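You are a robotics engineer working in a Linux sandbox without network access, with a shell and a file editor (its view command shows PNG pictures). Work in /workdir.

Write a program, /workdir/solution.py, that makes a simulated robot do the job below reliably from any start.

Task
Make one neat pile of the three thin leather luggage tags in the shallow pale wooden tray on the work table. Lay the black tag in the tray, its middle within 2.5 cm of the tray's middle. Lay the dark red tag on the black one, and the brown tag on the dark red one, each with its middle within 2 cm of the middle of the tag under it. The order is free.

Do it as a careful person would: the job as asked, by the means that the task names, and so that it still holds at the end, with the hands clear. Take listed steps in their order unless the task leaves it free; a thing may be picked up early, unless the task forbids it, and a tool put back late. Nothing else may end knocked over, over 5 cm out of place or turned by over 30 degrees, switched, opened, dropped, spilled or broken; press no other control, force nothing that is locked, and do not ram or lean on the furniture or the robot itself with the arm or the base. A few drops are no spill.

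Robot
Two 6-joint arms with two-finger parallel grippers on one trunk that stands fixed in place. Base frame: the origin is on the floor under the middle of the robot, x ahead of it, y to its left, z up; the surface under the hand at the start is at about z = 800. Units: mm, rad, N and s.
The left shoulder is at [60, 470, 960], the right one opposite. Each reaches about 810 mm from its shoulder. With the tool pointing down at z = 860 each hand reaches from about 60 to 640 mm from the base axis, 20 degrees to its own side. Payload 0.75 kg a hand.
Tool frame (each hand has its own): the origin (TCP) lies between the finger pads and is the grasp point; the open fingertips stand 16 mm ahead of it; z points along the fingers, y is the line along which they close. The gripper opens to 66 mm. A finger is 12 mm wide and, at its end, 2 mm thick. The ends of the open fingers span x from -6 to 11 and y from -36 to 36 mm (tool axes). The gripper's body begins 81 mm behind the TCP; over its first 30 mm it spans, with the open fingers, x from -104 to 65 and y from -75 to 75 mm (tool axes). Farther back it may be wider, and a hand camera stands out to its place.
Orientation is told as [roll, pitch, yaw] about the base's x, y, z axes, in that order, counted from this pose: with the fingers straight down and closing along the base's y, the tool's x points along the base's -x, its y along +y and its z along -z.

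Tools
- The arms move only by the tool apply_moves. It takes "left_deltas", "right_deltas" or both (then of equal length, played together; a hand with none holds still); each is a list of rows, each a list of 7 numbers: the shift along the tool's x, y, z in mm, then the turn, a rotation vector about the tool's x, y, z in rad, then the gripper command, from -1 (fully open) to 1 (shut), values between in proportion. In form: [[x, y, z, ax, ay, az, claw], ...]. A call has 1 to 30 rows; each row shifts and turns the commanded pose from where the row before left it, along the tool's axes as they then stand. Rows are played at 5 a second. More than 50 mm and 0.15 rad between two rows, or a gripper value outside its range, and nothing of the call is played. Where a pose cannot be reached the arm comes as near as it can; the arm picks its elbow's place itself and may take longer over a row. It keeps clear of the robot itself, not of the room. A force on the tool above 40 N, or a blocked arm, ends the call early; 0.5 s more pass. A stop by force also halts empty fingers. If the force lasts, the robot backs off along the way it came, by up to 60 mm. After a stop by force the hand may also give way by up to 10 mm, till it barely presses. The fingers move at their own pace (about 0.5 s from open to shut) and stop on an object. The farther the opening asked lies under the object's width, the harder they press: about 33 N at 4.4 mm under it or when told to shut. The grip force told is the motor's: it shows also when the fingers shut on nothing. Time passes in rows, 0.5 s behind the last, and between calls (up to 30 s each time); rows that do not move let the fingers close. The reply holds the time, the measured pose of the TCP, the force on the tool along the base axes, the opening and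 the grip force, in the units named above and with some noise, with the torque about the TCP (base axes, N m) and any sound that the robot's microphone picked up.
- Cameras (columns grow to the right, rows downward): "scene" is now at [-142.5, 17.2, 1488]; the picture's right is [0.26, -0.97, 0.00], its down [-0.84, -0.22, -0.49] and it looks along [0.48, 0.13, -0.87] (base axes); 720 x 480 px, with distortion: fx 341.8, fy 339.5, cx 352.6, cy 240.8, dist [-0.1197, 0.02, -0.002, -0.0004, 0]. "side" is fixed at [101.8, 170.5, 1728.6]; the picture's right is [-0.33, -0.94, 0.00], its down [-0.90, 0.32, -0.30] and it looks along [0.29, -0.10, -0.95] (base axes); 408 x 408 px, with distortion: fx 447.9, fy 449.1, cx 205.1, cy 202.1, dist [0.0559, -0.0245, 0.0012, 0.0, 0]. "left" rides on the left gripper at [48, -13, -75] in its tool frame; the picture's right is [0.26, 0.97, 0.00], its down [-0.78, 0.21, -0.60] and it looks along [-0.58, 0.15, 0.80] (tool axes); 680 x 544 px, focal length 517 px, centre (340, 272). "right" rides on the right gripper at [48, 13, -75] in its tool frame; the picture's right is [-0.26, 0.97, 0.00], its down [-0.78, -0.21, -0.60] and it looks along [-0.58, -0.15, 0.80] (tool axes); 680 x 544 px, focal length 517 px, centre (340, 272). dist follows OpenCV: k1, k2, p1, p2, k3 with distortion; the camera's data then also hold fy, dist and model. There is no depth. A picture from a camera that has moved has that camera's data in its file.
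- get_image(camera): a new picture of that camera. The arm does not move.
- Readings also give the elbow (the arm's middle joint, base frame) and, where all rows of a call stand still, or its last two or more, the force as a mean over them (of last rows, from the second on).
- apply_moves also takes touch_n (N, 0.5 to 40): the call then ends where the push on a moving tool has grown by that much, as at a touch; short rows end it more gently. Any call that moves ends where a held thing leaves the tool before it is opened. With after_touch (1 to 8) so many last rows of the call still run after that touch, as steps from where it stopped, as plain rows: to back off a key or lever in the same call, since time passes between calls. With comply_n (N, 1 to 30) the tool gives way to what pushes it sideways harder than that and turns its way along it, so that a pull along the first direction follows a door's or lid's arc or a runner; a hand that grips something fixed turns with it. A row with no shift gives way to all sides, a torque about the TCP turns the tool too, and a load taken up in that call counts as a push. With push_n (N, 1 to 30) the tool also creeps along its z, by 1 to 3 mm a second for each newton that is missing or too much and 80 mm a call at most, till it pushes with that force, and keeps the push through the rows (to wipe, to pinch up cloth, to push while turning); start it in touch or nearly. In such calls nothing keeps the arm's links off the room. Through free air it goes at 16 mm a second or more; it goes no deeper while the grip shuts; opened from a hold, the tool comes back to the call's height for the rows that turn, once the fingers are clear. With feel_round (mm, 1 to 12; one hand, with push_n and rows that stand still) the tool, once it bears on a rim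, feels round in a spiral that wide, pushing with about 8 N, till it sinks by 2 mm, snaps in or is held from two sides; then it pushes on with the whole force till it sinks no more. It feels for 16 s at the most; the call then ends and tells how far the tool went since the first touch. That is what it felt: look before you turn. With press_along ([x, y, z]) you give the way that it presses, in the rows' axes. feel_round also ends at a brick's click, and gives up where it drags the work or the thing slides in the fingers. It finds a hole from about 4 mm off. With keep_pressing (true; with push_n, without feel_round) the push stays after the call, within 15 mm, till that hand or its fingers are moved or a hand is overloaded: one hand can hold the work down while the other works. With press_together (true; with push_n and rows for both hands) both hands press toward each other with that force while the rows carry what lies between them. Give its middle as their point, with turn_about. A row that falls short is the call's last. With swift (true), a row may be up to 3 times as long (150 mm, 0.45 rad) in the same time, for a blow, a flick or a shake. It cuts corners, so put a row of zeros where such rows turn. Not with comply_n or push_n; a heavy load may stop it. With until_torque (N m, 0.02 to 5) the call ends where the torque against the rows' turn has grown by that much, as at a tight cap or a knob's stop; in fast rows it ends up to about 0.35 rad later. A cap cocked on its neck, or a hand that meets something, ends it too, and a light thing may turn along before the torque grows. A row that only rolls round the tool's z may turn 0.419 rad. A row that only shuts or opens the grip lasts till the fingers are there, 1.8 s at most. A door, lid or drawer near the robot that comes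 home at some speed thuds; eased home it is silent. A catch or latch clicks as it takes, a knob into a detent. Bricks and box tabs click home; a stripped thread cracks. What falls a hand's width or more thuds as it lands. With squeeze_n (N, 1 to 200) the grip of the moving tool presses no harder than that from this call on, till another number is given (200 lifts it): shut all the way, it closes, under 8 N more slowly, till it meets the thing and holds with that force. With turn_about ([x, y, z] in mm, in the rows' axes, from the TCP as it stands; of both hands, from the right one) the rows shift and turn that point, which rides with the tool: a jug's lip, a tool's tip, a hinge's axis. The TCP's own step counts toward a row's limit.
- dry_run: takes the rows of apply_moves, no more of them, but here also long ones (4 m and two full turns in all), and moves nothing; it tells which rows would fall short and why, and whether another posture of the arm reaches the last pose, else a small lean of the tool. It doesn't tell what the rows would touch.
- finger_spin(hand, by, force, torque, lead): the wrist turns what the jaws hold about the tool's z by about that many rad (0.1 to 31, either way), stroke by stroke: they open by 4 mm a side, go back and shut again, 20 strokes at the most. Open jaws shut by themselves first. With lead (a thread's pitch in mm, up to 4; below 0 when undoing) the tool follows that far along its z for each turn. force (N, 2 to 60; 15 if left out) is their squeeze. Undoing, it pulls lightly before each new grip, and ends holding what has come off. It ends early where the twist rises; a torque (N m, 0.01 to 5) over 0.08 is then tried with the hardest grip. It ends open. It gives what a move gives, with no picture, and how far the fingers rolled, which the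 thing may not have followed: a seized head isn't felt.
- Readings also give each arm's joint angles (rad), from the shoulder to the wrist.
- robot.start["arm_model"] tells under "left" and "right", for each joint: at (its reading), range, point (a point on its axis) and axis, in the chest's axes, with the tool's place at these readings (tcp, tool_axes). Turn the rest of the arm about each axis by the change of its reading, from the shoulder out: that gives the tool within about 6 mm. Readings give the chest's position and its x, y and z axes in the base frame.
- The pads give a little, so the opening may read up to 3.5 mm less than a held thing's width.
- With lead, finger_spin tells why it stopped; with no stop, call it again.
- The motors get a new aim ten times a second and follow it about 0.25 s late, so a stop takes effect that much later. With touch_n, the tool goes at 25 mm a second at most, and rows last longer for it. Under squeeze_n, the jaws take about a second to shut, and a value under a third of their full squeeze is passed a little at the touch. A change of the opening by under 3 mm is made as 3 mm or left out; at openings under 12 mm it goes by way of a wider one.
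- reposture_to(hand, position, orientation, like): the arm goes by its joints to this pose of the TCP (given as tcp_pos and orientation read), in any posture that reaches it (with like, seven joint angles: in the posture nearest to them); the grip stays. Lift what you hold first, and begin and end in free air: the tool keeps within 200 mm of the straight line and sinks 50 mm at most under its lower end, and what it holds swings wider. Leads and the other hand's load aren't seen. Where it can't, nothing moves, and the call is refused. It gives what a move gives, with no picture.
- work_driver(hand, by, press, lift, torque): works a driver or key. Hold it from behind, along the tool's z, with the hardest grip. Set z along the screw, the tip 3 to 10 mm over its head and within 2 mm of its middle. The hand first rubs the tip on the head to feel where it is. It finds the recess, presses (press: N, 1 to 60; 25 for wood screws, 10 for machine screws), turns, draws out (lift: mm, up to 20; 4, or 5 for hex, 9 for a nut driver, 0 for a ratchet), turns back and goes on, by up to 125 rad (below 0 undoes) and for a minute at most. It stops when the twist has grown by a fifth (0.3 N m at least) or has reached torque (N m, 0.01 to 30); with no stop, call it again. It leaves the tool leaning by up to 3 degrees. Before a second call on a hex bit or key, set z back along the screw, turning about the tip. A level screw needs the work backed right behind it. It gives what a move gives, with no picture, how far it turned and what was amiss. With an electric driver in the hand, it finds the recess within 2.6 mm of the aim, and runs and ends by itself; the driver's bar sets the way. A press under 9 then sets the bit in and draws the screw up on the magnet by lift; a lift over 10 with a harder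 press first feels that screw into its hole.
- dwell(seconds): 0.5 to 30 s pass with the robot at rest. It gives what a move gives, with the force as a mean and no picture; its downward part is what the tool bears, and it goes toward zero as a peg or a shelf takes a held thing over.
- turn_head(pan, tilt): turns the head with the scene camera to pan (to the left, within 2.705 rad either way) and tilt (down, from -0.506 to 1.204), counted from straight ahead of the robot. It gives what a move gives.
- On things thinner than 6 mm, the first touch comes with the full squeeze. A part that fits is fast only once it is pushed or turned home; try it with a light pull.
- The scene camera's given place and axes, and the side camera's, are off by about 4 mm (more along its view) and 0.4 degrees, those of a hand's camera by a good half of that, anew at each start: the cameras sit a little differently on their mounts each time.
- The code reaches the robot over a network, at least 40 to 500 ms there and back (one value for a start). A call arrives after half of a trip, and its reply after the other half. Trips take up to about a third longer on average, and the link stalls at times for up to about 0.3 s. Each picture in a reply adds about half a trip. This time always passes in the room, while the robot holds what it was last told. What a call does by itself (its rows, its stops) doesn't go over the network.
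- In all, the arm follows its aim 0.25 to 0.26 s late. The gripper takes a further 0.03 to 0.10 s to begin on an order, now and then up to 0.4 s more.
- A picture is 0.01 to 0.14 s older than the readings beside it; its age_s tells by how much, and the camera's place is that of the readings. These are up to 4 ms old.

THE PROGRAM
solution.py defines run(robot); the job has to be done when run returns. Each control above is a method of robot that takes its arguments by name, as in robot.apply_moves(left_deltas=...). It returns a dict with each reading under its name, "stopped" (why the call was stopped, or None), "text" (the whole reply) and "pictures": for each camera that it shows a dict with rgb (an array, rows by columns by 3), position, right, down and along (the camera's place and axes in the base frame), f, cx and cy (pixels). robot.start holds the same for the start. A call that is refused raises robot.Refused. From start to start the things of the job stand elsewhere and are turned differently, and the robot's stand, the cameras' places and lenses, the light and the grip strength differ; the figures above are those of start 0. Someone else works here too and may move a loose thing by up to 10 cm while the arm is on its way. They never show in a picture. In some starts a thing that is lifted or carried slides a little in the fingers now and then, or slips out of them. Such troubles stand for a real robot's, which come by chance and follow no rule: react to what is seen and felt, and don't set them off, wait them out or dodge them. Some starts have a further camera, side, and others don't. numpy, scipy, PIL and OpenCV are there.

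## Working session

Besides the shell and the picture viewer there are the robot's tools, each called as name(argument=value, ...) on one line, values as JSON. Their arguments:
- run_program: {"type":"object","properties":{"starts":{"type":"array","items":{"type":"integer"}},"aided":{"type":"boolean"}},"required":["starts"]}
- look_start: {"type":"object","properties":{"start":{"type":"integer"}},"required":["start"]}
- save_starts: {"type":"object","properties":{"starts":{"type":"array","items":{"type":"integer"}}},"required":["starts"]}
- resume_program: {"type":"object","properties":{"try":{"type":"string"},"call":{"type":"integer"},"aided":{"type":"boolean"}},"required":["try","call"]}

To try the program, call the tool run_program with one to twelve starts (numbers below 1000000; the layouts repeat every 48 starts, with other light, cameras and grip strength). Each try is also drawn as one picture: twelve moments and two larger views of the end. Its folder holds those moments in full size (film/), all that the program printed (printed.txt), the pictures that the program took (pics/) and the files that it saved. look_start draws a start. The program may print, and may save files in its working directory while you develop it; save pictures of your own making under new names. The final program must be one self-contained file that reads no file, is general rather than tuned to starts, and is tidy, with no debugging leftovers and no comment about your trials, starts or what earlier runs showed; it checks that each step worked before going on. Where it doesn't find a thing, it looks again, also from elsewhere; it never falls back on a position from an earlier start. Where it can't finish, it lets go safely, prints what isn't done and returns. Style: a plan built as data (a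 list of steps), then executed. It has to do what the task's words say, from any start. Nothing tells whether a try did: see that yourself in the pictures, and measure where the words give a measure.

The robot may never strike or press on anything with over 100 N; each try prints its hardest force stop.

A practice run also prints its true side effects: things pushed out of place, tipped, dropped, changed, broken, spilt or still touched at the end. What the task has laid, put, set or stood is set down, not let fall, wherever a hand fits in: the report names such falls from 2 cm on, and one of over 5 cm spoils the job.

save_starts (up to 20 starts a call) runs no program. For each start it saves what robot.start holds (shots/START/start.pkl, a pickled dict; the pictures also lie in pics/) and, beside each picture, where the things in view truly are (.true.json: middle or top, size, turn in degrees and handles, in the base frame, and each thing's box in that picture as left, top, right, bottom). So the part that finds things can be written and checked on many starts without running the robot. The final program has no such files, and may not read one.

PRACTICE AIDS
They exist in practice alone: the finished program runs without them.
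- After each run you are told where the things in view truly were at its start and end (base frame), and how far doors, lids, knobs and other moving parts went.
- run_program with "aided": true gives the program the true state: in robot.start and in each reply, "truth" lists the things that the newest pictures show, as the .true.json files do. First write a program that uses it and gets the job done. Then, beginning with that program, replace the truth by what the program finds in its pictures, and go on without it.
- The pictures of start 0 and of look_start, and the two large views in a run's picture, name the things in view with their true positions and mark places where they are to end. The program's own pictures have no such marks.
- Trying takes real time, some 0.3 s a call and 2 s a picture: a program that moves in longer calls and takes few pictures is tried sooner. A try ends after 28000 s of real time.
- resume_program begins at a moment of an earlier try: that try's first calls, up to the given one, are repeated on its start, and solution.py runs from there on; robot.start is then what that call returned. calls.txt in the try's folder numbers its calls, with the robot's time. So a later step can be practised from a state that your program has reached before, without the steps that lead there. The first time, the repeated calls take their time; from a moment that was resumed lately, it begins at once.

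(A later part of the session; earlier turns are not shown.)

```bash
cd /workdir && cat src/e_plan.py src/f_job.py src/z_dev.py
```

```text
# ------------------------------------------------------------------ planning

def viewpoint(hand, grip, height):
    """A pose above and behind a grip, from which the hand camera sees the whole label."""
    return lifted(backed(hand, height * np.tan(grip.lean + 20 * DEG)), height)


def waiting_pose(hand):
    """Where a hand waits before it lays a tag, leaving the goal in the head camera's view."""
    return at_level(backed(hand, 130), TABLE_Z + CARRY_HEIGHT)


class Planner:
    """Makes the list of steps that leads from a surveyed table to the finished pile."""

    RELAY_COST = 3.0

    def __init__(self, arms, table, tray, tags, pile, failed_grips):
        self.arms, self.table, self.tray, self.tags = arms, table, tray, tags
        self.pile, self.failed_grips = pile, failed_grips

    def steps(self, obstacles, piling_hand):
        if obstacles:
            grip, spot = self.relay(obstacles[0])
            return [Step("pick", obstacles[0], grip), Step("lay aside", obstacles[0], grip, spot)]
        wanted = list(takewhile(self.tags.__contains__, PILE[len(self.pile):]))
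        if not wanted:
            raise Setback(f"the {PILE[len(self.pile)]} tag is not to be seen")
        hand, goal = self.pile_pose(wanted, piling_hand)
        steps = []
        for colour in wanted:
            _, grip = self.best_grip(colour, self.tags[colour], hand, goal)
            if grip is None:
                first, spot = self.relay(colour, hand, goal)
                steps += [Step("pick", colour, first), Step("lay aside", colour, first, spot)]
                _, grip = self.best_grip(colour, spot, hand, goal)
            steps += [Step("pick", colour, grip), Step("lay on pile", colour, grip, goal),
                      Step("check pile", colour)]
        return steps

    def finger_room(self, colour, tag, grip):
        """How far the open fingers stay from the tray's rim and from other tags."""
        spots = grid((-7, 0, 9), np.array([-1, 1]) * (PICK_OPENING / 2 + 1)) - (grip.short, 0)
        points = transform(tag @ frame(turn=(0, 0, grip.end)), at_height(spots, 0))
        room = np.abs(outside(self.tray, TRAY_HALF - 2, points)) - 2
        return min([room.min()] + [outside(other, TAG_HALF, points).min()
                                   for name, other in self.tags.items() if name != colour])

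    def grips(self, colour, tag, hand):
        """All grips of one hand on a tag with their costs, the best first."""
        rated = []
        for end, short in product((0, np.pi), (9, 0, 18)):
            room = self.finger_room(colour, tag, Grip(hand, end, 0, short))
            for rank, lean in enumerate(LEANS):
                grip = Grip(hand, end, lean, short)
                rated.append((0.1 * rank ** 2 + 0.25 * abs(short - 9) + 0.6 * np.clip(5 - room, 0, 6)
                              + 1.5 * self.failed_grips.count((colour, grip)), grip))
        return sorted(rated)

    def can_pick(self, tag, grip):
        arm, hand = self.arms[grip.hand], holding(tag, grip)
        return arm.reaches([arm.home, viewpoint(hand, grip, 75), hand, lifted(hand, CARRY_HEIGHT)])

    def can_carry(self, tag, grip, goal, to_pile):
        start, end = holding(tag, grip), holding(goal, grip)
        way = [lifted(start, CARRY_HEIGHT), lifted(end, CARRY_HEIGHT), end]
        if to_pile:
            way.insert(1, waiting_pose(end))
        return self.arms[grip.hand].reaches(way)

    def best_grip(self, colour, tag, hand, goal):
        """The cost of taking a tag straight to the pile, and the grip; None if there is none."""
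        for cost, grip in self.grips(colour, tag, hand):
            if self.can_carry(tag, grip, goal, True) and self.can_pick(tag, grip):
                return cost, grip
        return np.inf, None

    def pile_pose(self, wanted, piling_hand):
        """The hand that does the piling, and the pose that it gives the tags."""
        options = []
        for hand, arm in self.arms.items():
            if self.pile:
                top = self.tags[self.pile[-1]]
                goals = [(10.0 * (hand != piling_hand) + 8 * flip, top @ frame(turn=(0, 0, flip * np.pi)))
                         for flip in (0, 1)]
            else:
                goals = [(0.3 * abs(np.sin(turn)), self.tray @ frame((0, 0, TRAY_FLOOR), (0, 0, turn)))
                         for turn in np.arange(0, 360, 10) * DEG]
            for cost, goal in goals:
                leans = [rank for (rank, lean), end in product(enumerate(LEANS), (0, np.pi))
                         if self.can_carry(goal, Grip(hand, end, lean, 9), goal, True)]
                if leans:
                    by_relay = self.RELAY_COST + 0.1 * leans[0] ** 2
                    cost += sum(min(by_relay, self.best_grip(colour, self.tags[colour], hand, goal)[0])
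                                for colour in wanted)
                    options.append((cost, hand, goal))
        if not options:
            raise Setback("the tray's middle is out of reach")
        return min(options, key=lambda option: option[0])[1:]

    def relay(self, colour, hand=None, goal=None):
        """A grip and a free spot on the table from which the given hand can take the tag on."""
        tag = self.tags[colour]
        places, room = self.table.room()
        room = np.minimum(room, outside(self.tray, TRAY_HALF, places))
        toward = (tag if goal is None else goal)[:2, 3]
        cost = (np.linalg.norm(places - tag[:2, 3], axis=1) + 0.5 * np.linalg.norm(places - toward, axis=1)
                + 4 * np.maximum(85 - room, 0))
        grips = sorted(rated for name in HANDS for rated in self.grips(colour, tag, name))
        grips = list(islice((grip for _, grip in grips if self.can_pick(tag, grip)), 6))
        spots = [(cost[k] + 60 * abs(turn) + 80 * rank, k, turn, grip)
                 for k in np.flatnonzero((room > 60) & (places[:, 0] < 600))
                 for turn in np.arange(-150, 181, 30) * DEG for rank, grip in enumerate(grips)]
        for _, k, turn, grip in sorted(spots):
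            spot = flat(places[k], TABLE_Z, yaw_of(tag) + turn)
            if self.can_carry(tag, grip, spot, False) and (goal is None or self.serves(colour, spot, hand, goal)):
                return grip, spot
        raise Setback(f"the {colour} tag is out of reach")

    def serves(self, colour, spot, hand, goal):
        """Whether a tag can go from the spot to the pile, even if it lies a little off the spot."""
        return all(self.best_grip(colour, frame((x, y, 0)) @ spot, hand, goal)[1]
                   for x, y in 15 * SQUARE)


# ------------------------------------------------------------------ the job

class Job:
    """What is known of the table, and the steps that change it."""

    OUTLOOKS = [("scene", (0.0, 0.88)), ("scene", (0.35, 0.95)), ("scene", (-0.35, 0.8)), ("side", None)]

    def __init__(self, robot):
        self.link = Link(robot)
        self.arms = {hand: Arm(self.link, hand) for hand in HANDS}
        self.outlooks = [outlook for outlook in self.OUTLOOKS if outlook[0] in robot.start["pictures"]]
        self.head = None
        self.table, self.tray, self.tags = None, None, {}
        self.pile, self.piling_hand = [], None
        self.failed_grips = []
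        self.offsets = {hand: [] for hand in HANDS}
        self.held = self.taken_from = self.laid_at = None
        self.actions = {"pick": self.pick, "lay aside": self.lay_aside,
                        "lay on pile": self.lay_on_pile, "check pile": self.check_pile}

    # -------------------------------------------------------------- looking at the table

    def map_from(self, outlook):
        camera, head = outlook
        if head and head != self.head:
            self.link.call("turn_head", pan=head[0], tilt=head[1])
            self.head = head
        return TableMap(View(self.link.call("get_image", camera=camera)["pictures"][camera]))

    def survey(self):
        """Find the tray and the tags with the hands out of the way, from elsewhere if need be."""
        for arm in self.arms.values():
            arm.park()
        wanted = set(PILE) - set(self.pile[:-1])
        sights = []
        for outlook in self.outlooks:
            table = self.map_from(outlook)
            tray, tags = table.tray(), table.tags()
            sights.append((len(wanted - set(tags)) + 3 * (tray is None), outlook, table, tray, tags))
            if sights[-1][0] == 0:
                break
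        _, outlook, self.table, self.tray, self.tags = min(sights, key=lambda sight: sight[0])
        if outlook != self.outlooks[0]:
            self.outlooks.sort(key=lambda other: other != outlook)
            self.offsets = {hand: [] for hand in HANDS}
        if self.tray is None:
            raise Setback("the tray is not to be seen")
        while self.pile and not self.obstacles() and not self.pile_is_good():
            self.pile.pop()

    def pile_top(self, table, tags):
        return table.raised(tags[self.pile[-1]], TRAY_FLOOR + TAG_THICK * (len(self.pile) - 1))

    def pile_is_good(self):
        if [colour for colour in self.pile if colour in self.tags] != self.pile[-1:]:
            return False
        top = self.pile_top(self.table, self.tags)
        if len(self.pile) == 1:
            return apart(top, self.tray) < 13
        overhang = self.table.overhang(top, len(self.pile))
        return overhang < 9 and apart(top, self.tray) + max(overhang - 3, 0) < 21

    def obstacles(self):
        """The loose tags that lie on the pile, or where it is to be."""
        return [colour for colour in PILE[max(len(self.pile), 1):][::-1] if colour in self.tags
                and outside(self.tray, 0, border(self.table.raised(self.tags[colour], 8))).min() < 48]

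    def plan(self):
        tags = dict(self.tags)
        for colour, tag in self.tags.items():
            if self.pile[-1:] == [colour]:
                tags[colour] = self.pile_top(self.table, self.tags)
            elif outside(self.tray, TRAY_HALF, tag[:2, 3]) < 0:
                tags[colour] = self.table.raised(tag, TRAY_FLOOR)
        planner = Planner(self.arms, self.table, self.tray, tags, self.pile, self.failed_grips)
        return planner.steps(self.obstacles(), self.piling_hand)

    def note_offset(self, hand, surveyed, felt):
        """Remember how a pose in one arm's readings differs from the same pose in the survey."""
        self.offsets[hand].insert(0, (surveyed, difference(surveyed, felt)))

    def for_arm(self, hand, surveyed):
        """A surveyed pose as this arm's readings will have it, by the nearest and newest offset."""
        if not self.offsets[hand]:
            return surveyed
        _, offset = min(self.offsets[hand], key=lambda noted: max(apart(noted[0], surveyed), 40))
        return changed(surveyed, offset)

    # -------------------------------------------------------------- picking

    def sight_tag(self, arm, expected, within):
        """A tag's pose in the arm's readings, from its hand camera; None if it isn't there."""
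        view = arm.eye.view()
        tag = tag_in_view(view, np.linalg.inv(arm.pose()) @ expected, within)
        return None if tag is None else arm.pose() @ tag

    def calibrate(self, arm):
        """Calibrate the hand camera, turning the hand until bare wood lies behind the fingers."""
        for turn in (0.0, 0.4, -0.4, 0.8):
            if arm.eye.mount:
                return
            arm.opening = WIDE_OPEN
            arm.go(changed(arm.home, np.array([0, -100 * abs(turn), 0, 0, 0, -turn]) * arm.side))
            arm.eye.calibrate()

    def close_in(self, arm, colour, grip):
        """Bring the open fingers down on both sides of the tag, by sight; return its pose."""
        def grasp():
            # The finger toward the table's front stays a little higher, so as not to catch its edge.
            return holding(tag @ frame((0, 0, 0.5), (1.1 * DEG * tag[1, 0], 0, 0)), grip)

        def look(within):
            seen = self.sight_tag(arm, tag, within)
            if seen is None:
                raise Setback(f"the hand camera does not see the {colour} tag where it was")
            return seen

        tag = self.tags[colour]
        arm.opening = PICK_OPENING
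        arm.go(viewpoint(grasp(), grip, 90), backed(viewpoint(grasp(), grip, 70), 15))
        tag = look(50)
        if not arm.reaches([arm.pose(), grasp(), lifted(grasp(), CARRY_HEIGHT)], slack=20):
            raise Setback(f"the {colour} tag is out of reach for this grip")
        arm.go(viewpoint(grasp(), grip, 26), stride=20)
        tag = look(25)
        for _ in range(4):
            arm.settle(viewpoint(grasp(), grip, 9), 1.3)
            tag = look(15)
            off = difference(np.eye(4), np.linalg.inv(grasp()) @ arm.pose())
            if abs(off[1]) < 2.0 and np.hypot(off[3], off[5]) < 1.2 * DEG:
                break
        arm.go(lifted(grasp(), 3.5), stride=5)
        for press in (1.0, 1.5, 2.0, 2.5):
            arm.go(lifted(grasp(), -press), stride=3)
            seen = self.sight_tag(arm, tag, 10)
            tag = tag if seen is None else seen
            if (np.linalg.inv(tag) @ arm.pose())[2, 3] < 1.2:
                break
        return tag

    def pick(self, step):
        arm, grip = self.arms[step.grip.hand], step.grip
        self.failed_grips.append((step.colour, grip))
        self.calibrate(arm)
        tag = self.close_in(arm, step.colour, grip)
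        self.held, self.taken_from = np.linalg.inv(arm.pose()) @ tag, tag
        if np.linalg.inv(self.held)[2, 3] > 3.0:
            raise Setback(f"the fingers did not get down beside the {step.colour} tag")
        arm.open_to(0)
        if abs(arm.gap() - 2 * TAG_HALF[1] + 1) > 4:
            arm.open_to(RELEASE_OPENING)
            raise Setback(f"the fingers did not close on the {step.colour} tag")
        if outside(self.tray, TRAY_HALF, border(self.tags[step.colour])).min() > 0:
            self.note_offset(grip.hand, self.tags[step.colour], tag)
        self.carry(arm, arm.pose())
        self.check_hold(arm)
        self.failed_grips.pop()

    def check_hold(self, arm):
        """See how the tag sits in the fingers now."""
        seen = tag_in_view(arm.eye.view(), self.held, 25)
        if seen is not None:
            self.held = seen

    # -------------------------------------------------------------- laying

    def carry(self, arm, goal):
        """Carry the tag low over the table to above the goal, feeling that it is still held."""
        start, goal = (at_level(pose, self.taken_from[2, 3] * 0 + TABLE_Z + CARRY_HEIGHT) for pose in (arm.pose(), goal))
        for pose in between(start, goal, 90, 0.5):
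            arm.settle(pose, 7, stride=14, tries=3)
            if arm.gap() < 2 * TAG_HALF[1] - 8:
                raise Setback("the tag slipped out of the fingers")

    def hand_for(self, arm, goal, grip):
        """The hand's pose that puts the held tag on the goal, however it sits in the fingers."""
        planned = holding(goal, grip)
        turn = difference(planned, goal @ np.linalg.inv(self.held))[3:]
        turn[:2] = np.clip(turn[:2], -4 * DEG, 4 * DEG)
        hand = changed(planned, np.r_[0, 0, 0, turn])
        hand = frame(goal[:3, 3] - (hand @ self.held)[:3, 3]) @ hand
        if not arm.reaches([hand], slack=20):
            raise Setback("the place for the tag is out of reach for this grip")
        return hand

    def set_down(self, arm, goal, grip):
        """Lay the held tag on a pose given in the arm's readings, let go and draw back."""
        self.carry(arm, self.hand_for(arm, goal, grip))
        self.check_hold(arm)
        hand = self.hand_for(arm, goal, grip)
        arm.settle(lifted(hand, 9), 2.0, stride=6, tries=3)
        arm.touch_down(hand, 18)
        laid = arm.pose() @ self.held
        arm.open_to(RELEASE_OPENING)
        arm.settle(lifted(arm.pose(), 14), 5, stride=5, tries=3)
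        arm.go(viewpoint(hand, grip, 28), stride=12)
        self.laid_at = self.sight_tag(arm, laid, 25)

    def lay_aside(self, step):
        hand = step.grip.hand
        self.set_down(self.arms[hand], self.for_arm(hand, step.goal), step.grip)
        self.survey()
        if step.colour not in self.tags or apart(self.tags[step.colour], step.goal) > 25:
            raise Setback(f"the {step.colour} tag is not where it was laid aside")

    def base_now(self):
        """The tray, or the top of the pile, as surveyed and as it lies now."""
        table = self.map_from(self.outlooks[0])
        if not self.pile:
            return self.tray, table.tray()
        tags = table.tags()
        return (self.pile_top(self.table, self.tags),
                self.pile_top(table, tags) if self.pile[-1] in tags else None)

    def lay_on_pile(self, step):
        arm, grip = self.arms[step.grip.hand], step.grip
        self.carry(arm, waiting_pose(holding(self.for_arm(grip.hand, step.goal), grip)))
        base, now = self.base_now()
        if now is None:
            raise Setback(f"the place for the {step.colour} tag is not to be seen")
        if apart(base, now) > 6 or abs(np.sin(yaw_of(now) - yaw_of(base))) > 0.1:
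            base = now
        yaw = yaw_of(step.goal)
        if self.pile:
            yaw += wrap(2 * (yaw_of(base) - yaw)) / 2
        goal = flat(base[:2, 3], TABLE_Z + TRAY_FLOOR + TAG_THICK * len(self.pile), yaw)
        self.set_down(arm, self.for_arm(grip.hand, goal), grip)
        self.pile.append(step.colour)
        self.piling_hand = grip.hand

    def check_pile(self, step):
        self.survey()
        if step.colour in self.tags and self.laid_at is not None:
            height = TRAY_FLOOR + TAG_THICK * PILE.index(step.colour)
            top = self.table.raised(self.tags[step.colour], height)
            if apart(self.for_arm(self.piling_hand, top), self.laid_at) < 25:
                self.note_offset(self.piling_hand, top, self.laid_at)
        if self.pile[-1:] != [step.colour] or self.obstacles():
            raise Setback(f"the {step.colour} tag does not lie as it should")

    def let_go(self):
        """Set down whatever a hand still holds, and lift the open fingers clear of it."""
        for arm in self.arms.values():
            if arm.opening == 0 and arm.gap() > 2:
                back = self.taken_from @ np.linalg.inv(self.held)
                with suppress(Setback):
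                    self.carry(arm, back)
                with suppress(Setback):
                    if arm.gap() > 2:
                        arm.touch_down(at_level(arm.pose(), TABLE_Z), 15)
            with suppress(Setback):
                if arm.opening == 0:
                    arm.open_to(RELEASE_OPENING)
                if arm.pose()[2, 3] < TABLE_Z + 40:
                    arm.settle(at_level(arm.pose(), TABLE_Z + 50), 10, tries=2)


def run(robot):
    job = Job(robot)
    trouble = None
    for _ in range(MOST_PLANS):
        try:
            job.survey()
            while len(job.pile) < len(PILE):
                for step in job.plan():
                    job.actions[step.action](step)
            print("The three tags are piled in the tray.")
            return
        except Setback as setback:
            trouble = setback
            print(f"Setback: {setback}.")
            job.let_go()
    for arm in job.arms.values():
        with suppress(Setback):
            arm.park()
    print(f"Not done: {trouble}. Not on the pile: {', '.join(PILE[len(job.pile):])}.")


# ---- development logging only
import time as _time
np.set_printoptions(suppress=True, precision=1, linewidth=200)
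def _p(T):
    if T is None: return 'None'
    e = Rotation.from_matrix(T[:3, :3]).as_euler('ZYX', degrees=True)
    return f"{T[:3,3]} ypr{e}"
def _d(d): return f"{d[:3]} {d[3:]/DEG}"
def _wrap(cls, name, after=None, before=None):
    f = getattr(cls, name)
    def g(self, *a, **k):
        if before: before(self, *a, **k)
        r = f(self, *a, **k)
        if after: after(self, r, *a, **k)
        return r
    setattr(cls, name, g)
_n = [0]
_log = open('log.txt', 'w')
def _pr(*a): print(f"[{_n[0]}]", *a, file=_log, flush=True)
def _call(self, r, control, **k):
    _n[0] += 1
    if r.get('stopped'): _pr('STOPPED', r['stopped'])
    for l in r['text'].splitlines():
        if any(w in l for w in ('sound', 'short', 'heard', 'microphone')): _pr('TEXT', l)
    if control == 'get_image' and 'truth' in r:
        _pr('    truth', [(t['centre'], t['yaw'], t['tilt']) for t in r['truth'] if 'tag' in t['name']])
_wrap(Link, 'call', _call)
_wrap(Arm, 'go', lambda s, r, *g, **k: _pr('      go', s.hand[0], s.pose()[:3, 3], 'err', _d(difference(g[-1], s.pose())), 'F', s.link.reading[s.hand + '_wrist_force'], 'gap', s.gap(), 't', s.link.reading['t']))
_wrap(Arm, 'open_to', lambda s, r, o: _pr('   open_to', o, 'gap', s.gap(), s.link.reading[s.hand + '_gripper_force'], s.pose()[:3, 3]))
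_wrap(Arm, 'touch_down', lambda s, r, g, d: _pr('   touched', _d(difference(g, s.pose()))))
_wrap(HandEye, 'calibrate', lambda s, r: _pr('   calibrate', s.hand, r, s.mount and s.mount[0]))
_wrap(Job, 'sight_tag', lambda s, r, arm, e, w: _pr('   sight', _p(r), '' if r is None else 'hand in tag ' + _p(np.linalg.inv(r) @ arm.pose() @ POINTING_DOWN)))
def _hb(s, arm): s._h = s.held
_wrap(Job, 'check_hold', lambda s, r, arm: _pr('   hold', 'UNSEEN' if s._h is s.held else '', _p(np.linalg.inv(s.held) @ POINTING_DOWN)), _hb)
_wrap(Job, 'survey', lambda s, r: _pr(' survey tray', _p(s.tray), {c: (t[:2, 3], round(yaw_of(t) / DEG)) for c, t in s.tags.items()}, s.pile))
_wrap(Job, 'base_now', lambda s, r: _pr('   base', _p(r[0]), 'now', _p(r[1])))
_wrap(Job, 'note_offset', lambda s, r, h, a, b: _pr('   offset', h, _d(difference(a, b))))
_wrap(TableMap, 'overhang', lambda s, r, t, c: _pr('   overhang', round(r, 1), _p(t)))
_wrap(TableMap, 'best_rim', lambda s, r, m, rad, *a: rad < 200 and _pr('   rim score', round(float(r[0]), 4)))
def _st(x): return f"{x.action} {x.colour} " + (f"{x.grip.hand} end{x.grip.end:.0f} lean{x.grip.lean/DEG:.0f} short{x.grip.short} " if x.grip else '') + (_p(x.goal) if x.goal is not None else '')
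_wrap(Job, 'plan', lambda s, r: _pr('PLAN', '; '.join(_st(x) for x in r if x.action.startswith('lay'))))
for _a in ('pick', 'lay_aside', 'lay_on_pile', 'check_pile'):
    _wrap(Job, _a, before=lambda s, x: _pr('STEP', _st(x)))
def _si(self, *a):
    Exception.__init__(self, *a); _pr('SETBACK', *a)
Setback.__init__ = _si
```

```bash
cd /workdir && ls runs; sed 's/  */ /g' runs/004*/log.txt | cut -c1-200 | head -130
```

```text
002_start0
003_start0
003_start2
003_start7
004_start0
[1] go l [341.2 399.7 970.3] err [ 1.2 -0.3 0.3] [-0.6 -0.2 0.1] F [12.4, -3.6, 3.5] gap 66.0 t 2.5
[2] go r [ 339.5 -400.7 971. ] err [-0.5 -0.7 1. ] [ 1.1 -0.1 -0.1] F [12.5, 2.9, 4.9] gap 66.0 t 5.8
[4] truth [([289.0, 129.0, 802.0], 180.0, 0), ([516.0, 116.0, 806.0], -95.0, 0), ([518.0, -72.0, 802.0], 180.0, 0), ([455.0, 328.0, 802.0], 180.0, 0)]
[4] rim score 0.0432
[6] truth [([289.0, 129.0, 802.0], 180.0, 0), ([516.0, 116.0, 806.0], -95.0, 0), ([518.0, -72.0, 802.0], 180.0, 0), ([455.0, 328.0, 802.0], 180.0, 0)]
[6] rim score 0.0395
[6] survey tray [516.5 113.1 800. ] ypr[85.5 0. 0. ] {'dark red': (array([522.5, -74.5]), -90), 'brown': (array([456.1, 328. ]), -92), 'black': (array([290. , 127.8]), -90)} []
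[6] PLAN lay on pile black left end0 lean20 short9 [516.5 113.1 804. ] ypr[-94.5 0. 0. ]; lay aside dark red right end3 lean20 short9 [410. -60. 800.] ypr[-90. 0. 0.]; lay on pile dark red left end0 l
[6] STEP pick black left end0 lean20 short9 
[7] go l [338.4 400.1 968.5] err [-1.6 0.1 -1.5] [ 0.6 0.6 -0.1] F [-8.1, 3.5, -3.2] gap 66.0 t 12.8
[8] truth [([289.0, 129.0, 802.0], 180.0, 0), ([516.0, 116.0, 806.0], -95.0, 0), ([518.0, -72.0, 802.0], 180.0, 0), ([455.0, 328.0, 802.0], 180.0, 0)]
[8] calibrate left True [ 41.3 -13.2 -90.5]
[9] go l [290.5 209. 870.4] err [ 0.5 -1.5 -0.1] [-0.1 -0.5 -0.1] F [1.0, 1.5, 5.1] gap 55.0 t 16.3
[10] truth [([289.0, 129.0, 802.0], 180.0, 0), ([516.0, 116.0, 806.0], -95.0, 0), ([518.0, -72.0, 802.0], 180.0, 0), ([455.0, 328.0, 802.0], 180.0, 0)]
[10] sight [290.7 123.9 804. ] ypr[-88.4 -2.1 -1.3] hand in tag [-82.6 0.5 69.6] ypr[ -1.9 -17.9 0.6]
[11] go l [289.9 156.7 831.2] err [-0.1 2. 1. ] [ 0.4 -0.2 0.2] F [-7.3, 9.4, 3.7] gap 55.0 t 18.3
[12] truth [([289.0, 129.0, 802.0], 180.0, 0), ([516.0, 116.0, 806.0], -95.0, 0), ([518.0, -72.0, 802.0], 180.0, 0), ([455.0, 328.0, 802.0], 180.0, 0)]
[12] sight [291.7 127.5 802.4] ypr[-88.3 -1.6 -1.3] hand in tag [-28.4 -1.6 29.6] ypr[ 0.3 -20.1 -0.9]
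[13] go l [291.6 147.3 810.9] err [ 0.4 3.2 -0.7] [0.2 0.2 0.1] F [-6.7, 9.1, 4.7] gap 55.0 t 20.0
[14] go l [292.4 142.2 812.1] err [ 1.2 -1.9 0.5] [-0.1 0. 0.1] F [-7.5, 9.4, 2.0] gap 55.0 t 21.2
[15] go l [290.5 142.1 811.4] err [-0.7 -1.9 -0.2] [-0.4 -0. -0.5] F [9.4, -9.0, -4.9] gap 55.0 t 22.3
[16] go l [291.4 145.4 810.1] err [ 0.2 1.4 -1.5] [ 0.4 -0. -0.1] F [8.3, -9.7, -6.4] gap 55.0 t 23.4
[17] truth [([289.0, 129.0, 802.0], 180.0, 0), ([516.0, 116.0, 806.0], -95.0, 0), ([518.0, -72.0, 802.0], 180.0, 0), ([455.0, 328.0, 802.0], 180.0, 0)]
[17] sight [292.2 128.4 802.3] ypr[-88.1 -1.6 -1.2] hand in tag [-16.8 -0.4 8.2] ypr[ 0.2 -19.6 -1.2]
[18] go l [291.8 138.8 807.3] err [-0.1 1.3 1.2] [0.1 0. 0.2] F [-7.2, 8.6, 4.0] gap 55.0 t 25.1
[19] go l [292.1 137.3 803.7] err [ 0.1 -0.1 2.1] [0.1 0.1 0.6] F [-7.9, 11.1, 8.0] gap 54.7 t 26.5
[20] truth [([289.0, 129.0, 802.0], 180.0, 0), ([516.0, 116.0, 806.0], -95.0, 0), ([518.0, -72.0, 802.0], 180.0, 0), ([455.0, 328.0, 802.0], 180.0, 0)]
[20] sight [292.3 128.9 802.1] ypr[-88.1 -1.4 -1.2] hand in tag [-8.4 0.1 1.8] ypr[ 0.9 -20.1 -1.2]
[21] go l [293.4 135.7 803.7] err [ 1.5 -2.2 2.8] [-0.6 -0.3 0.4] F [-5.1, 7.6, 13.3] gap 54.5 t 28.0
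[22] truth [([289.0, 129.0, 802.0], 180.0, 0), ([516.0, 116.0, 806.0], -95.0, 0), ([518.0, -72.0, 802.0], 180.0, 0), ([455.0, 328.0, 802.0], 180.0, 0)]
[22] sight [292.2 129. 802.3] ypr[-88.1 -1.5 -1.2] hand in tag [-6.6 1.5 1.6] ypr[ 0.6 -20.6 -0.9]
[23] go l [293.7 136. 803.3] err [ 1.8 -1.9 2.7] [-0.4 -0.7 -0.5] F [0.4, 2.5, 16.5] gap 54.5 t 29.6
[24] truth [([289.0, 129.0, 802.0], 180.0, 0), ([516.0, 116.0, 806.0], -95.0, 0), ([518.0, -72.0, 802.0], 180.0, 0), ([455.0, 328.0, 802.0], 180.0, 0)]
[24] sight [292.5 128.9 802.1] ypr[-88. -1.5 -1.2] hand in tag [-7.1 1.4 1.4] ypr[ -0.5 -20.4 -0.5]
[25] go l [293.6 136.2 803.3] err [ 1.4 -1.7 3.4] [-0.4 -0.7 -0.8] F [-1.8, 3.1, 15.5] gap 55.0 t 31.4
[26] truth [([289.0, 129.0, 802.0], 180.0, 0), ([516.0, 116.0, 806.0], -95.0, 0), ([518.0, -72.0, 802.0], 180.0, 0), ([455.0, 328.0, 802.0], 180.0, 0)]
[26] sight [292.5 129. 802.1] ypr[-88. -1.5 -1.2] hand in tag [-7.2 1.3 1.4] ypr[ -0.6 -20.4 -0.5]
[27] open_to 0 gap 43.2 18.7 [297. 136.6 803.3]
[27] offset left [2.5 1.2 2.1] [-1.5 1.1 2. ]
[28] go l [287.2 143. 816.7] err [ -9.8 6.4 -15.3] [1.9 2.2 0.1] F [-0.3, 0.4, -10.8] gap 43.0 t 34.6
[29] go l [298.8 136.2 832.7] err [ 1.8 -0.4 0.7] [-0. -0.4 0.3] F [-0.1, -0.9, -9.4] gap 43.0 t 35.9
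[30] truth [([297.0, 128.0, 832.0], 179.0, 1), ([516.0, 116.0, 806.0], -95.0, 0), ([518.0, -72.0, 802.0], 180.0, 0), ([455.0, 328.0, 802.0], 180.0, 0)]
[30] hold [-8.2 -0.4 1.1] ypr[ 0.7 -20. 0.1]
[30] STEP lay on pile black left end0 lean20 short9 [516.5 113.1 804. ] ypr[-94.5 0. 0. ]
[31] go l [373.3 174.1 834.3] err [-1. -1.1 2.3] [-0.7 0.4 0. ] F [-12.0, 6.0, 0.7] gap 43.0 t 38.6
[32] go l [448.4 213. 832.2] err [-1.3 -1.2 0.2] [-0. 0.2 -0. ] F [-14.5, 5.5, 1.0] gap 43.0 t 40.9
[33] go l [525.4 253.2 831.5] err [ 0.4 -0. -0.5] [-0. 0.2 0.2] F [-18.1, 5.4, 0.4] gap 43.0 t 43.3
[34] truth [([523.0, 247.0, 830.0], 176.0, 1), ([516.0, 116.0, 806.0], -95.0, 0), ([518.0, -72.0, 802.0], 180.0, 0), ([455.0, 328.0, 802.0], 180.0, 0)]
[34] rim score 0.0352
[34] base [516.5 113.1 800. ] ypr[85.5 0. 0. ] now [516.2 110.6 800. ] ypr[85. 0. 0.]
[35] go l [520.4 187.8 829.7] err [-1.8 -0.1 -2.3] [ 0.3 -0.2 -0.2] F [-15.4, 8.3, 0.9] gap 43.0 t 46.2
[36] go l [519.4 122.6 830.8] err [ 0.4 0. -1.2] [ 0.1 -0. -0.1] F [-19.0, 12.6, -0.1] gap 43.0 t 48.1
[37] truth [([518.0, 115.0, 829.0], 177.0, 1), ([516.0, 116.0, 806.0], -95.0, 0), ([518.0, -72.0, 802.0], 180.0, 0), ([455.0, 328.0, 802.0], 180.0, 0)]
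[37] hold [-8.2 -0.4 1.1] ypr[ 0.7 -20. 0.1]
[38] go l [520. 121.1 817.9] err [ 1.1 -1.4 1.9] [0.2 0. 0.1] F [3.3, -0.4, 5.1] gap 43.0 t 50.1
[39] go l [519. 124.3 811. ] err [ 0. 1.7 -5. ] [-0.2 0.3 0.2] F [19.7, -11.6, -2.8] gap 43.0 t 51.2
[40] go l [517.5 124.6 813. ] err [-1.4 2. -3. ] [ 0.3 0.4 -0.1] F [-3.9, 2.0, -8.0] gap 43.0 t 52.3
[41] go l [519.6 120. 815.6] err [ 0.7 -2.6 4.5] [-0.1 -0.2 0.2] F [-14.1, 9.7, 1.7] gap 43.0 t 53.4
[42] go l [519.4 123.5 811.4] err [ 0.5 0.9 -2.3] [ 0. -0.1 0. ] F [8.1, -5.4, 2.3] gap 43.0 t 54.5
[43] go l [519.7 123.5 811.1] err [0.8 0.9 1.6] [-0.1 -0.1 0.1] F [7.5, -4.7, 3.1] gap 43.0 t 55.7
[44] go l [518.6 122.3 810.9] err [-0.3 -0.3 1.7] [-0.1 -0.2 -0.2] F [3.2, -1.3, 3.6] gap 43.0 t 56.8
[45] go l [520. 120.9 811.1] err [ 1.1 -1.7 2.1] [-0.3 -0.2 0.2] F [-18.9, 10.8, 1.7] gap 43.0 t 58.0
[46] touched [ 0.4 -1.4 5.5] [-0.2 0.1 0.2]
[47] open_to 57.0 gap 57.0 0.0 [519.5 121.4 812.4]
[48] go l [516.4 124. 821.1] err [-3.1 2.6 -5.3] [ 0.7 0.6 -0.5] F [-0.5, -0.2, -7.7] gap 57.0 t 61.5
[49] go l [519.7 120.4 826.5] err [ 0.2 -1. 0.1] [-0.2 0.1 0.1] F [1.9, -0.3, -7.0] gap 57.0 t 62.8
[50] go l [521.7 143.9 836.9] err [ 2.1 -2.2 1.9] [-0.3 -0.2 0.5] F [22.0, -12.9, -4.2] gap 57.0 t 64.3
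[51] truth [([517.0, 114.0, 807.0], 177.0, 0), ([516.0, 116.0, 806.0], -95.0, 0), ([518.0, -72.0, 802.0], 180.0, 0), ([455.0, 328.0, 802.0], 180.0, 0)]
[51] sight [518.9 110.8 808.3] ypr[-92.3 -2.7 -1.1] hand in tag [-31.8 1. 30.2] ypr[ 0.9 -19.1 0.4]
[51] STEP check pile black 
[52] go l [338.7 402.5 982.4] err [-1.3 2.5 12.4] [-0.9 -1.1 -0.3] F [12.5, -3.5, 0.9] gap 57.0 t 68.5
[53] truth [([517.0, 114.0, 807.0], 177.0, 0), ([516.0, 116.0, 806.0], -95.0, 0), ([518.0, -72.0, 802.0], 180.0, 0), ([455.0, 328.0, 802.0], 180.0, 0)]
[53] rim score 0.0401
[53] survey tray [516.5 113.1 800. ] ypr[85.5 0. 0. ] {'dark red': (array([522.6, -74.5]), -88), 'brown': (array([455.8, 328. ]), -93), 'black': (array([523.9, 113.4]), -94)} ['black']
[53] offset left [-1.2 -2.2 4.3] [-2.6 1.2 2.2]
[53] STEP pick dark red right end3 lean20 short9 
[54] go r [ 339.6 -400.6 966.2] err [-0.4 -0.6 -3.8] [-0.4 1.1 0.4] F [-11.0, -3.5, -7.3] gap 66.0 t 70.6
[55] truth [([517.0, 114.0, 807.0], 177.0, 0), ([516.0, 116.0, 806.0], -95.0, 0), ([518.0, -72.0, 802.0], 180.0, 0), ([455.0, 328.0, 802.0], 180.0, 0)]
[55] calibrate right True [ 41. 14.5 -92.7]
[56] go r [ 522.6 -155. 867.5] err [-2.2 2.2 -3. ] [-0.8 0.8 -0. ] F [-20.0, -11.9, -0.9] gap 55.0 t 74.3
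[57] truth [([517.0, 114.0, 807.0], 177.0, 0), ([516.0, 116.0, 806.0], -95.0, 0), ([518.0, -72.0, 802.0], 180.0, 0), ([455.0, 328.0, 802.0], 180.0, 0)]
[57] sight [527.9 -64.1 795.9] ypr[-93.3 0.3 3.5] hand in tag [90.7 4.4 71.8] ypr[-177.1 -19.1 5.7]
[58] go r [530.6 -93.8 823.4] err [4.5 1.1 1. ] [ 0.1 -1.3 0.1] F [-3.8, -2.9, 1.8] gap 55.0 t 76.5
[59] truth [([517.0, 114.0, 807.0], 177.0, 0), ([516.0, 116.0, 806.0], -95.0, 0), ([518.0, -72.0, 802.0], 180.0, 0), ([455.0, 328.0, 802.0], 180.0, 0)]
[59] sight [521.4 -63.1 798.3] ypr[-92.9 0.7 3.5] hand in tag [29.8 12.2 24.7] ypr[179.8 -19.7 -0.3]
[60] go r [519.4 -80.1 808. ] err [-1.1 -0.5 0.3] [ 0.1 0.5 -0.2] F [-21.9, -16.7, 1.0] gap 55.0 t 78.2
[61] go r [520.7 -79.5 807.6] err [ 0.2 0.2 -0.1] [-0.1 0. 0.1] F [-22.4, -16.5, 0.2] gap 55.0 t 79.3
[62] truth [([517.0, 114.0, 807.0], 177.0, 0), ([516.0, 116.0, 806.0], -95.0, 0), ([518.0, -72.0, 802.0], 180.0, 0), ([455.0, 328.0, 802.0], 180.0, 0)]
[62] sight [519.7 -63.7 798.3] ypr[-92.9 0.7 3.4] hand in tag [15.5 2.4 9.4] ypr[179.7 -19.9 1.1]
[63] go r [518.2 -80.3 803. ] err [-0.6 -0. -4.7] [-0.2 0.3 -0.1] F [22.6, 15.1, -3.4] gap 55.0 t 80.9
[64] go r [517.9 -80.3 803.5] err [-0.9 -0. -4.2] [-0.2 0.3 0.3] F [14.7, 11.0, -7.4] gap 55.0 t 82.0
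[65] go r [517.9 -80.1 806.8] err [-0.9 0.2 -0.9] [-0.1 0.3 -0.1] F [9.8, 7.9, -7.1] gap 55.0 t 83.1
[66] truth [([517.0, 114.0, 807.0], 177.0, 0), ([516.0, 116.0, 806.0], -95.0, 0), ([518.0, -72.0, 802.0], 180.0, 0), ([455.0, 328.0, 802.0], 180.0, 0)]
[66] sight [519.4 -64. 798.3] ypr[-92.9 0.6 3.4] hand in tag [16.1 -0.2 8.7] ypr[179.4 -20. 1.5]
[67] go r [520.6 -74.2 811.6] err [ 1.6 -1.3 9.4] [ 0.5 -0.8 0. ] F [-19.4, -15.8, 1.9] gap 55.0 t 84.8
[68] go r [521. -72.6 800.1] err [2. 0.3 2.4] [-0.1 -0.5 -0. ] F [-13.2, -10.2, 4.3] gap 55.0 t 86.7
[69] truth [([517.0, 114.0, 807.0], 177.0, 0), ([516.0, 116.0, 806.0], -95.0, 0), ([518.0, -72.0, 802.0], 180.0, 0), ([455.0, 328.0, 802.0], 180.0, 0)]
[69] sight [518.9 -63.9 798.6] ypr[-92.9 0.7 3.4] hand in tag [8.6 2.7 1.5] ypr[179.8 -19.8 0.5]
[70] go r [520.3 -70.4 799.9] err [1.9 2.5 2.4] [ 0.5 -0.4 -0.2] F [18.8, 12.2, 7.9] gap 55.0 t 88.4
[71] truth [([517.0, 114.0, 807.0], 177.0, 0), ([516.0, 116.0, 806.0], -95.0, 0), ([518.0, -72.0, 802.0], 180.0, 0), ([455.0, 328.0, 802.0], 180.0, 0)]
[71] sight [519.1 -63.8 798.4] ypr[-92.9 0.7 3.3] hand in tag [6.6 1.6 1.5] ypr[179.6 -20.5 0.7]
[72] go r [519.8 -70.8 799.9] err [1.2 1.9 3.2] [ 0.5 -0.4 0.3] F [14.4, 9.6, 7.3] gap 55.7 t 90.2
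[73] truth [([517.0, 114.0, 807.0], 177.0, 0), ([516.0, 116.0, 806.0], -95.0, 0), ([518.0, -72.0, 802.0], 180.0, 0), ([455.0, 328.0, 802.0], 180.0, 0)]
[73] sight [519. -63.9 798.4] ypr[-93. 0.8 3.3] hand in tag [6.8 1.2 1.5] ypr[-179.9 -20.5 0.7]
[74] go r [519.4 -71. 799.7] err [0.9 1.9 3.4] [ 0.4 -0.8 0.5] F [25.1, 17.4, 8.2] gap 55.9 t 91.9
[75] truth [([517.0, 114.0, 807.0], 177.0, 0), ([516.0, 116.0, 806.0], -95.0, 0), ([518.0, -72.0, 802.0], 180.0, 0), ([455.0, 328.0, 802.0], 180.0, 0)]
[75] sight [518.9 -64. 798.4] ypr[-93. 0.7 3.4] hand in tag [6.9 1. 1.4] ypr[-179.7 -20.5 0.4]
[76] open_to 0 gap 43.0 18.4 [518.9 -73.2 799.7]
[76] offset right [-3.7 10.5 -1.6] [ 0.7 -3.4 -4.5]
[77] go r [511.9 -78.6 810.1] err [ -7.1 -5.4 -21.9] [-2.1 2.5 0.1] F [-3.9, -2.8, -8.5] gap 43.0 t 95.3
[78] go r [518.6 -71.1 834.3] err [-0.3 2.1 2.3] [ 0.7 -0.4 -0.4] F [24.6, 18.5, -2.5] gap 43.0 t 96.6
[79] truth [([517.0, 114.0, 807.0], 177.0, 0), ([516.0, 116.0, 806.0], -95.0, 0), ([519.0, -72.0, 836.0], 180.0, 1), ([455.0, 328.0, 802.0], 180.0, 0)]
[79] hold [ 8.3 -0.3 1.5] ypr[179.7 -19.5 0.7]
[79] STEP lay aside dark red right end3 lean20 short9 [410. -60. 800.] ypr[-90. 0. 0.]
[80] go r [463. -65.9 835.7] err [ 1.1 -1.4 3.7] [ 0.1 -0.5 0.4] F [18.1, 14.4, -4.2] gap 43.2 t 98.9
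[81] go r [407.1 -58.6 835.5] err [ 1.9 -0.8 3.5] [-0.2 -0. 0.1] F [14.9, 14.6, -3.5] gap 43.0 t 100.8
[82] truth [([517.0, 114.0, 807.0], 177.0, 0), ([516.0, 116.0, 806.0], -95.0, 0), ([409.0, -59.0, 838.0], 178.0, 2), ([455.0, 328.0, 802.0], 180.0, 0)]
[82] hold [ 8.3 -0.3 1.8] ypr[179.8 -20.7 0.9]
[83] go r [405.5 -56.7 814.4] err [0.3 1.1 5.4] [ 0.5 -0.2 -0.4] F [2.9, 5.2, 5.5] gap 43.0 t 103.1
[84] go r [403.5 -59.3 806.7] err [-1.8 -1.6 -2.3] [-0.4 0.5 -0.1] F [-8.6, -7.3, 1.9] gap 43.0 t 104.2
[85] go r [406.4 -57.7 807.9] err [ 1.2 0.1 -1.1] [ 0.1 -0.3 -0.1] F [0.8, 1.3, -5.4] gap 43.0 t 105.3
[86] go r [406.2 -56.6 807.9] err [1. 1.2 1.8] [ 0.4 -0.2 -0.1] F [-5.9, -5.5, 3.9] gap 43.0 t 106.5
[87] go r [406.6 -58.4 806.9] err [ 1.3 -0.6 0.8] [-0.1 -0.4 0.2] F [-4.8, -5.8, 3.3] gap 43.0 t 107.6
[88] go r [403.7 -58.3 804.6] err [-1.6 -0.5 -0.5] [-0.1 0.6 -0.1] F [-3.1, -3.6, 2.7] gap 43.0 t 108.7
[89] go r [407.3 -57.3 802.8] err [ 2. 0.5 -0. ] [ 0.1 -0.5 0.2] F [3.8, 3.9, 4.8] gap 43.0 t 109.8
[90] go r [406.8 -57.2 802.7] err [1.5 0.6 1.7] [ 0.2 -0.2 0.2] F [-3.1, -4.9, 5.1] gap 43.0 t 110.9
[91] go r [406.8 -57. 802.4] err [1.6 0.7 1.5] [ 0.3 -0.3 -0. ] F [12.1, 8.4, 10.1] gap 43.0 t 112.0
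[92] go r [405.4 -56.9 802.5] err [0.1 0.9 1.9] [-0. -0.1 -0.5] F [5.7, 1.8, 6.7] gap 43.0 t 113.2
[93] touched [-2.3 -0.4 2.3] [-0.4 0.3 -0.3]
[94] open_to 57.0 gap 57.0 0.0 [399.2 -58.4 800.4]
```

```bash
cd /workdir && ls runs/003_start2 runs/002_start0 runs/004_start0; ls; head -c 1500 runs/003_start2/printed.txt; echo; head -5 runs/004_start0/calls.txt; cat kin.py
```

```text
runs/002_start0:
calls.txt
film
film.png
pics
printed.txt
solution.py

runs/003_start2:
calls.txt
film
film.png
log.pkl
pics
printed.txt
solution.py

runs/004_start0:
calls.txt
film
film.png
log.txt
pics
printed.txt
solution.py
dev.py
kin.py
log.txt
mk.sh
mont.py
pics
runs
shots
solution.py
src
start0
summ.py
t1.py
t2.py
t3.py
t4.py
t5.py
t6.py
t7.py
l err [ 2.6 -1.9  7. ] lag [ 2.1 11.8  9.7 -6.1 -2.   5.8] ikerr 1.7 F [1.0, -1.8, 4.0] None
l err [ 1.1 -3.  -3.6] lag [  3.4 -16.    4.9  12.1   7.5  -2.9] ikerr 1.6 F [11.2, -7.6, -4.4] None
l err [ 0.6 -1.8 -3.5] lag [  2.4 -14.2   4.4   5.9   3.5  -3.6] ikerr 2.5 F [10.5, -6.3, -5.2] None
l err [ 1.4 -2.5 -4.3] lag [  3.4 -17.6   5.3   8.2   8.    1.5] ikerr 2.2 F [12.1, -7.4, -5.3] None
l err [-1.9  2.9  2.2] lag [ -6.   11.7  -8.5   1.6  -8.6 -15.4] ikerr 2.4 F [-10.1, 7.0, 1.2] None
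l err [-1.1  1.8  2.4] lag [ -4.   10.5  -6.9   3.3  -3.5 -13.1] ikerr 2.9 F [-7.5, 7.1, 2.2] None
l err [-0.5  1.3  2.7] lag [-1.4  9.6 -2.7 -5.8 -3.4  2.9] ikerr 1.3 F [-7.0, 6.0, 1.8] None
l err [ 0.5 -3.3 -4.8] lag [  4.9 -19.    6.1  11.1   5.6   2.6] ikerr 1.6 F [10.1, -8.9, -5.9] None

l err [2.  1.1 2.3] lag [ -4.3  -5.7  18.6   4.8 -12.5  -6.1] ikerr 1.6 F [-23.7, 20.6, -3.1] None
l err [ -0.8  -1.4 -21.9] lag [  0.8 -48.   28.8   6.3 -11.9   4.4] ikerr 5.5 F [27.4, -21.9, -2.4] None
l err [ -1.3  -0.5 -21.4] lag [  1.3 -45.8  27.1   2.5 -16.3   6.2] ikerr 2.9 F [27.5, -21.2, -1.3] None
l err [ -2.5  -1.2 -22.1] lag [  3.4 -41.2  15.5   1.4  -8.6   9.5] ikerr 2.7 F [29.7, -22.6, -0.7] None
l err [ 2.2 -0.2  0.9] lag [ -2.  -23.3  50.2  -0.7 -31.7   0.3] ikerr 2.2 F [-23.8, 21.2, -1.3] None
l err [ 2.2 -0.4  1. ] lag [ -2.2 -21.   45.3   1.1 -26.9  -0.4] ikerr 4.9 F [-19.2, 17.1, -1.9] None
l err [3.2 0.7 0.5] lag [ -3.5 -25.3  53.2  -3.1 -33.1  -2.8] ikerr 4.0 F [-24.3, 22.8, -1.9
1 2.5 s apply_moves
2 5.8 s apply_moves
3 7.2 s turn_head
4 7.4 s get_image
5 9.8 s turn_head
import numpy as np
from scipy.spatial.transform import Rotation as Rot
R0=np.diag([-1.,1,-1])
def rot(ax,a): return Rot.from_euler(ax,a).as_matrix()
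C=rot('y',-np.pi/2)@R0
L1,L2,L3,BEND=np.hypot(300,60),300.,199.7,np.arctan2(60,300)
def S(h): return np.array([60,470 if h=='left' else -470,960.])
def fk(h,q):
    F=rot('ZY',[q[0],q[1]+q[2]-np.pi/2])
    R=F@rot('XYX',q[3:])@C
    return S(h)+L1*rot('ZY',[q[0],q[1]+BEND])[:,2]+L2*F[:,0]+L3*R[:,2],R
def ik(h,p,R):
    w=p-L3*R[:,2]-S(h); d=np.linalg.norm(w)
    if d>L1+L2: return None
    a=np.arccos(w[2]/d)
    up=a-np.arccos((L1**2+d*d-L2**2)/(2*L1*d)); fo=a+np.arccos((L2**2+d*d-L1**2)/(2*L2*d))
    az=np.arctan2(w[1],w[0])
    F=rot('ZY',[az,fo-np.pi/2])
    return np.r_[az,up-BEND,fo-up+BEND,Rot.from_matrix(F.T@R@C.T).as_euler('XYX')]
def pose(r,h):
    return np.array(r[h+'_tcp_pos'],float), Rot.from_euler('xyz',r[h+'_orientation']).as_matrix()@R0
def tool(head,lean):
    return rot('ZY',[head,-lean])@R0
def qread(r,h):
    s=-1 if h=='left' else 1
    return np.delete(r[h+'_joint angles'],2)*[s,1,1,s,1,s]
```

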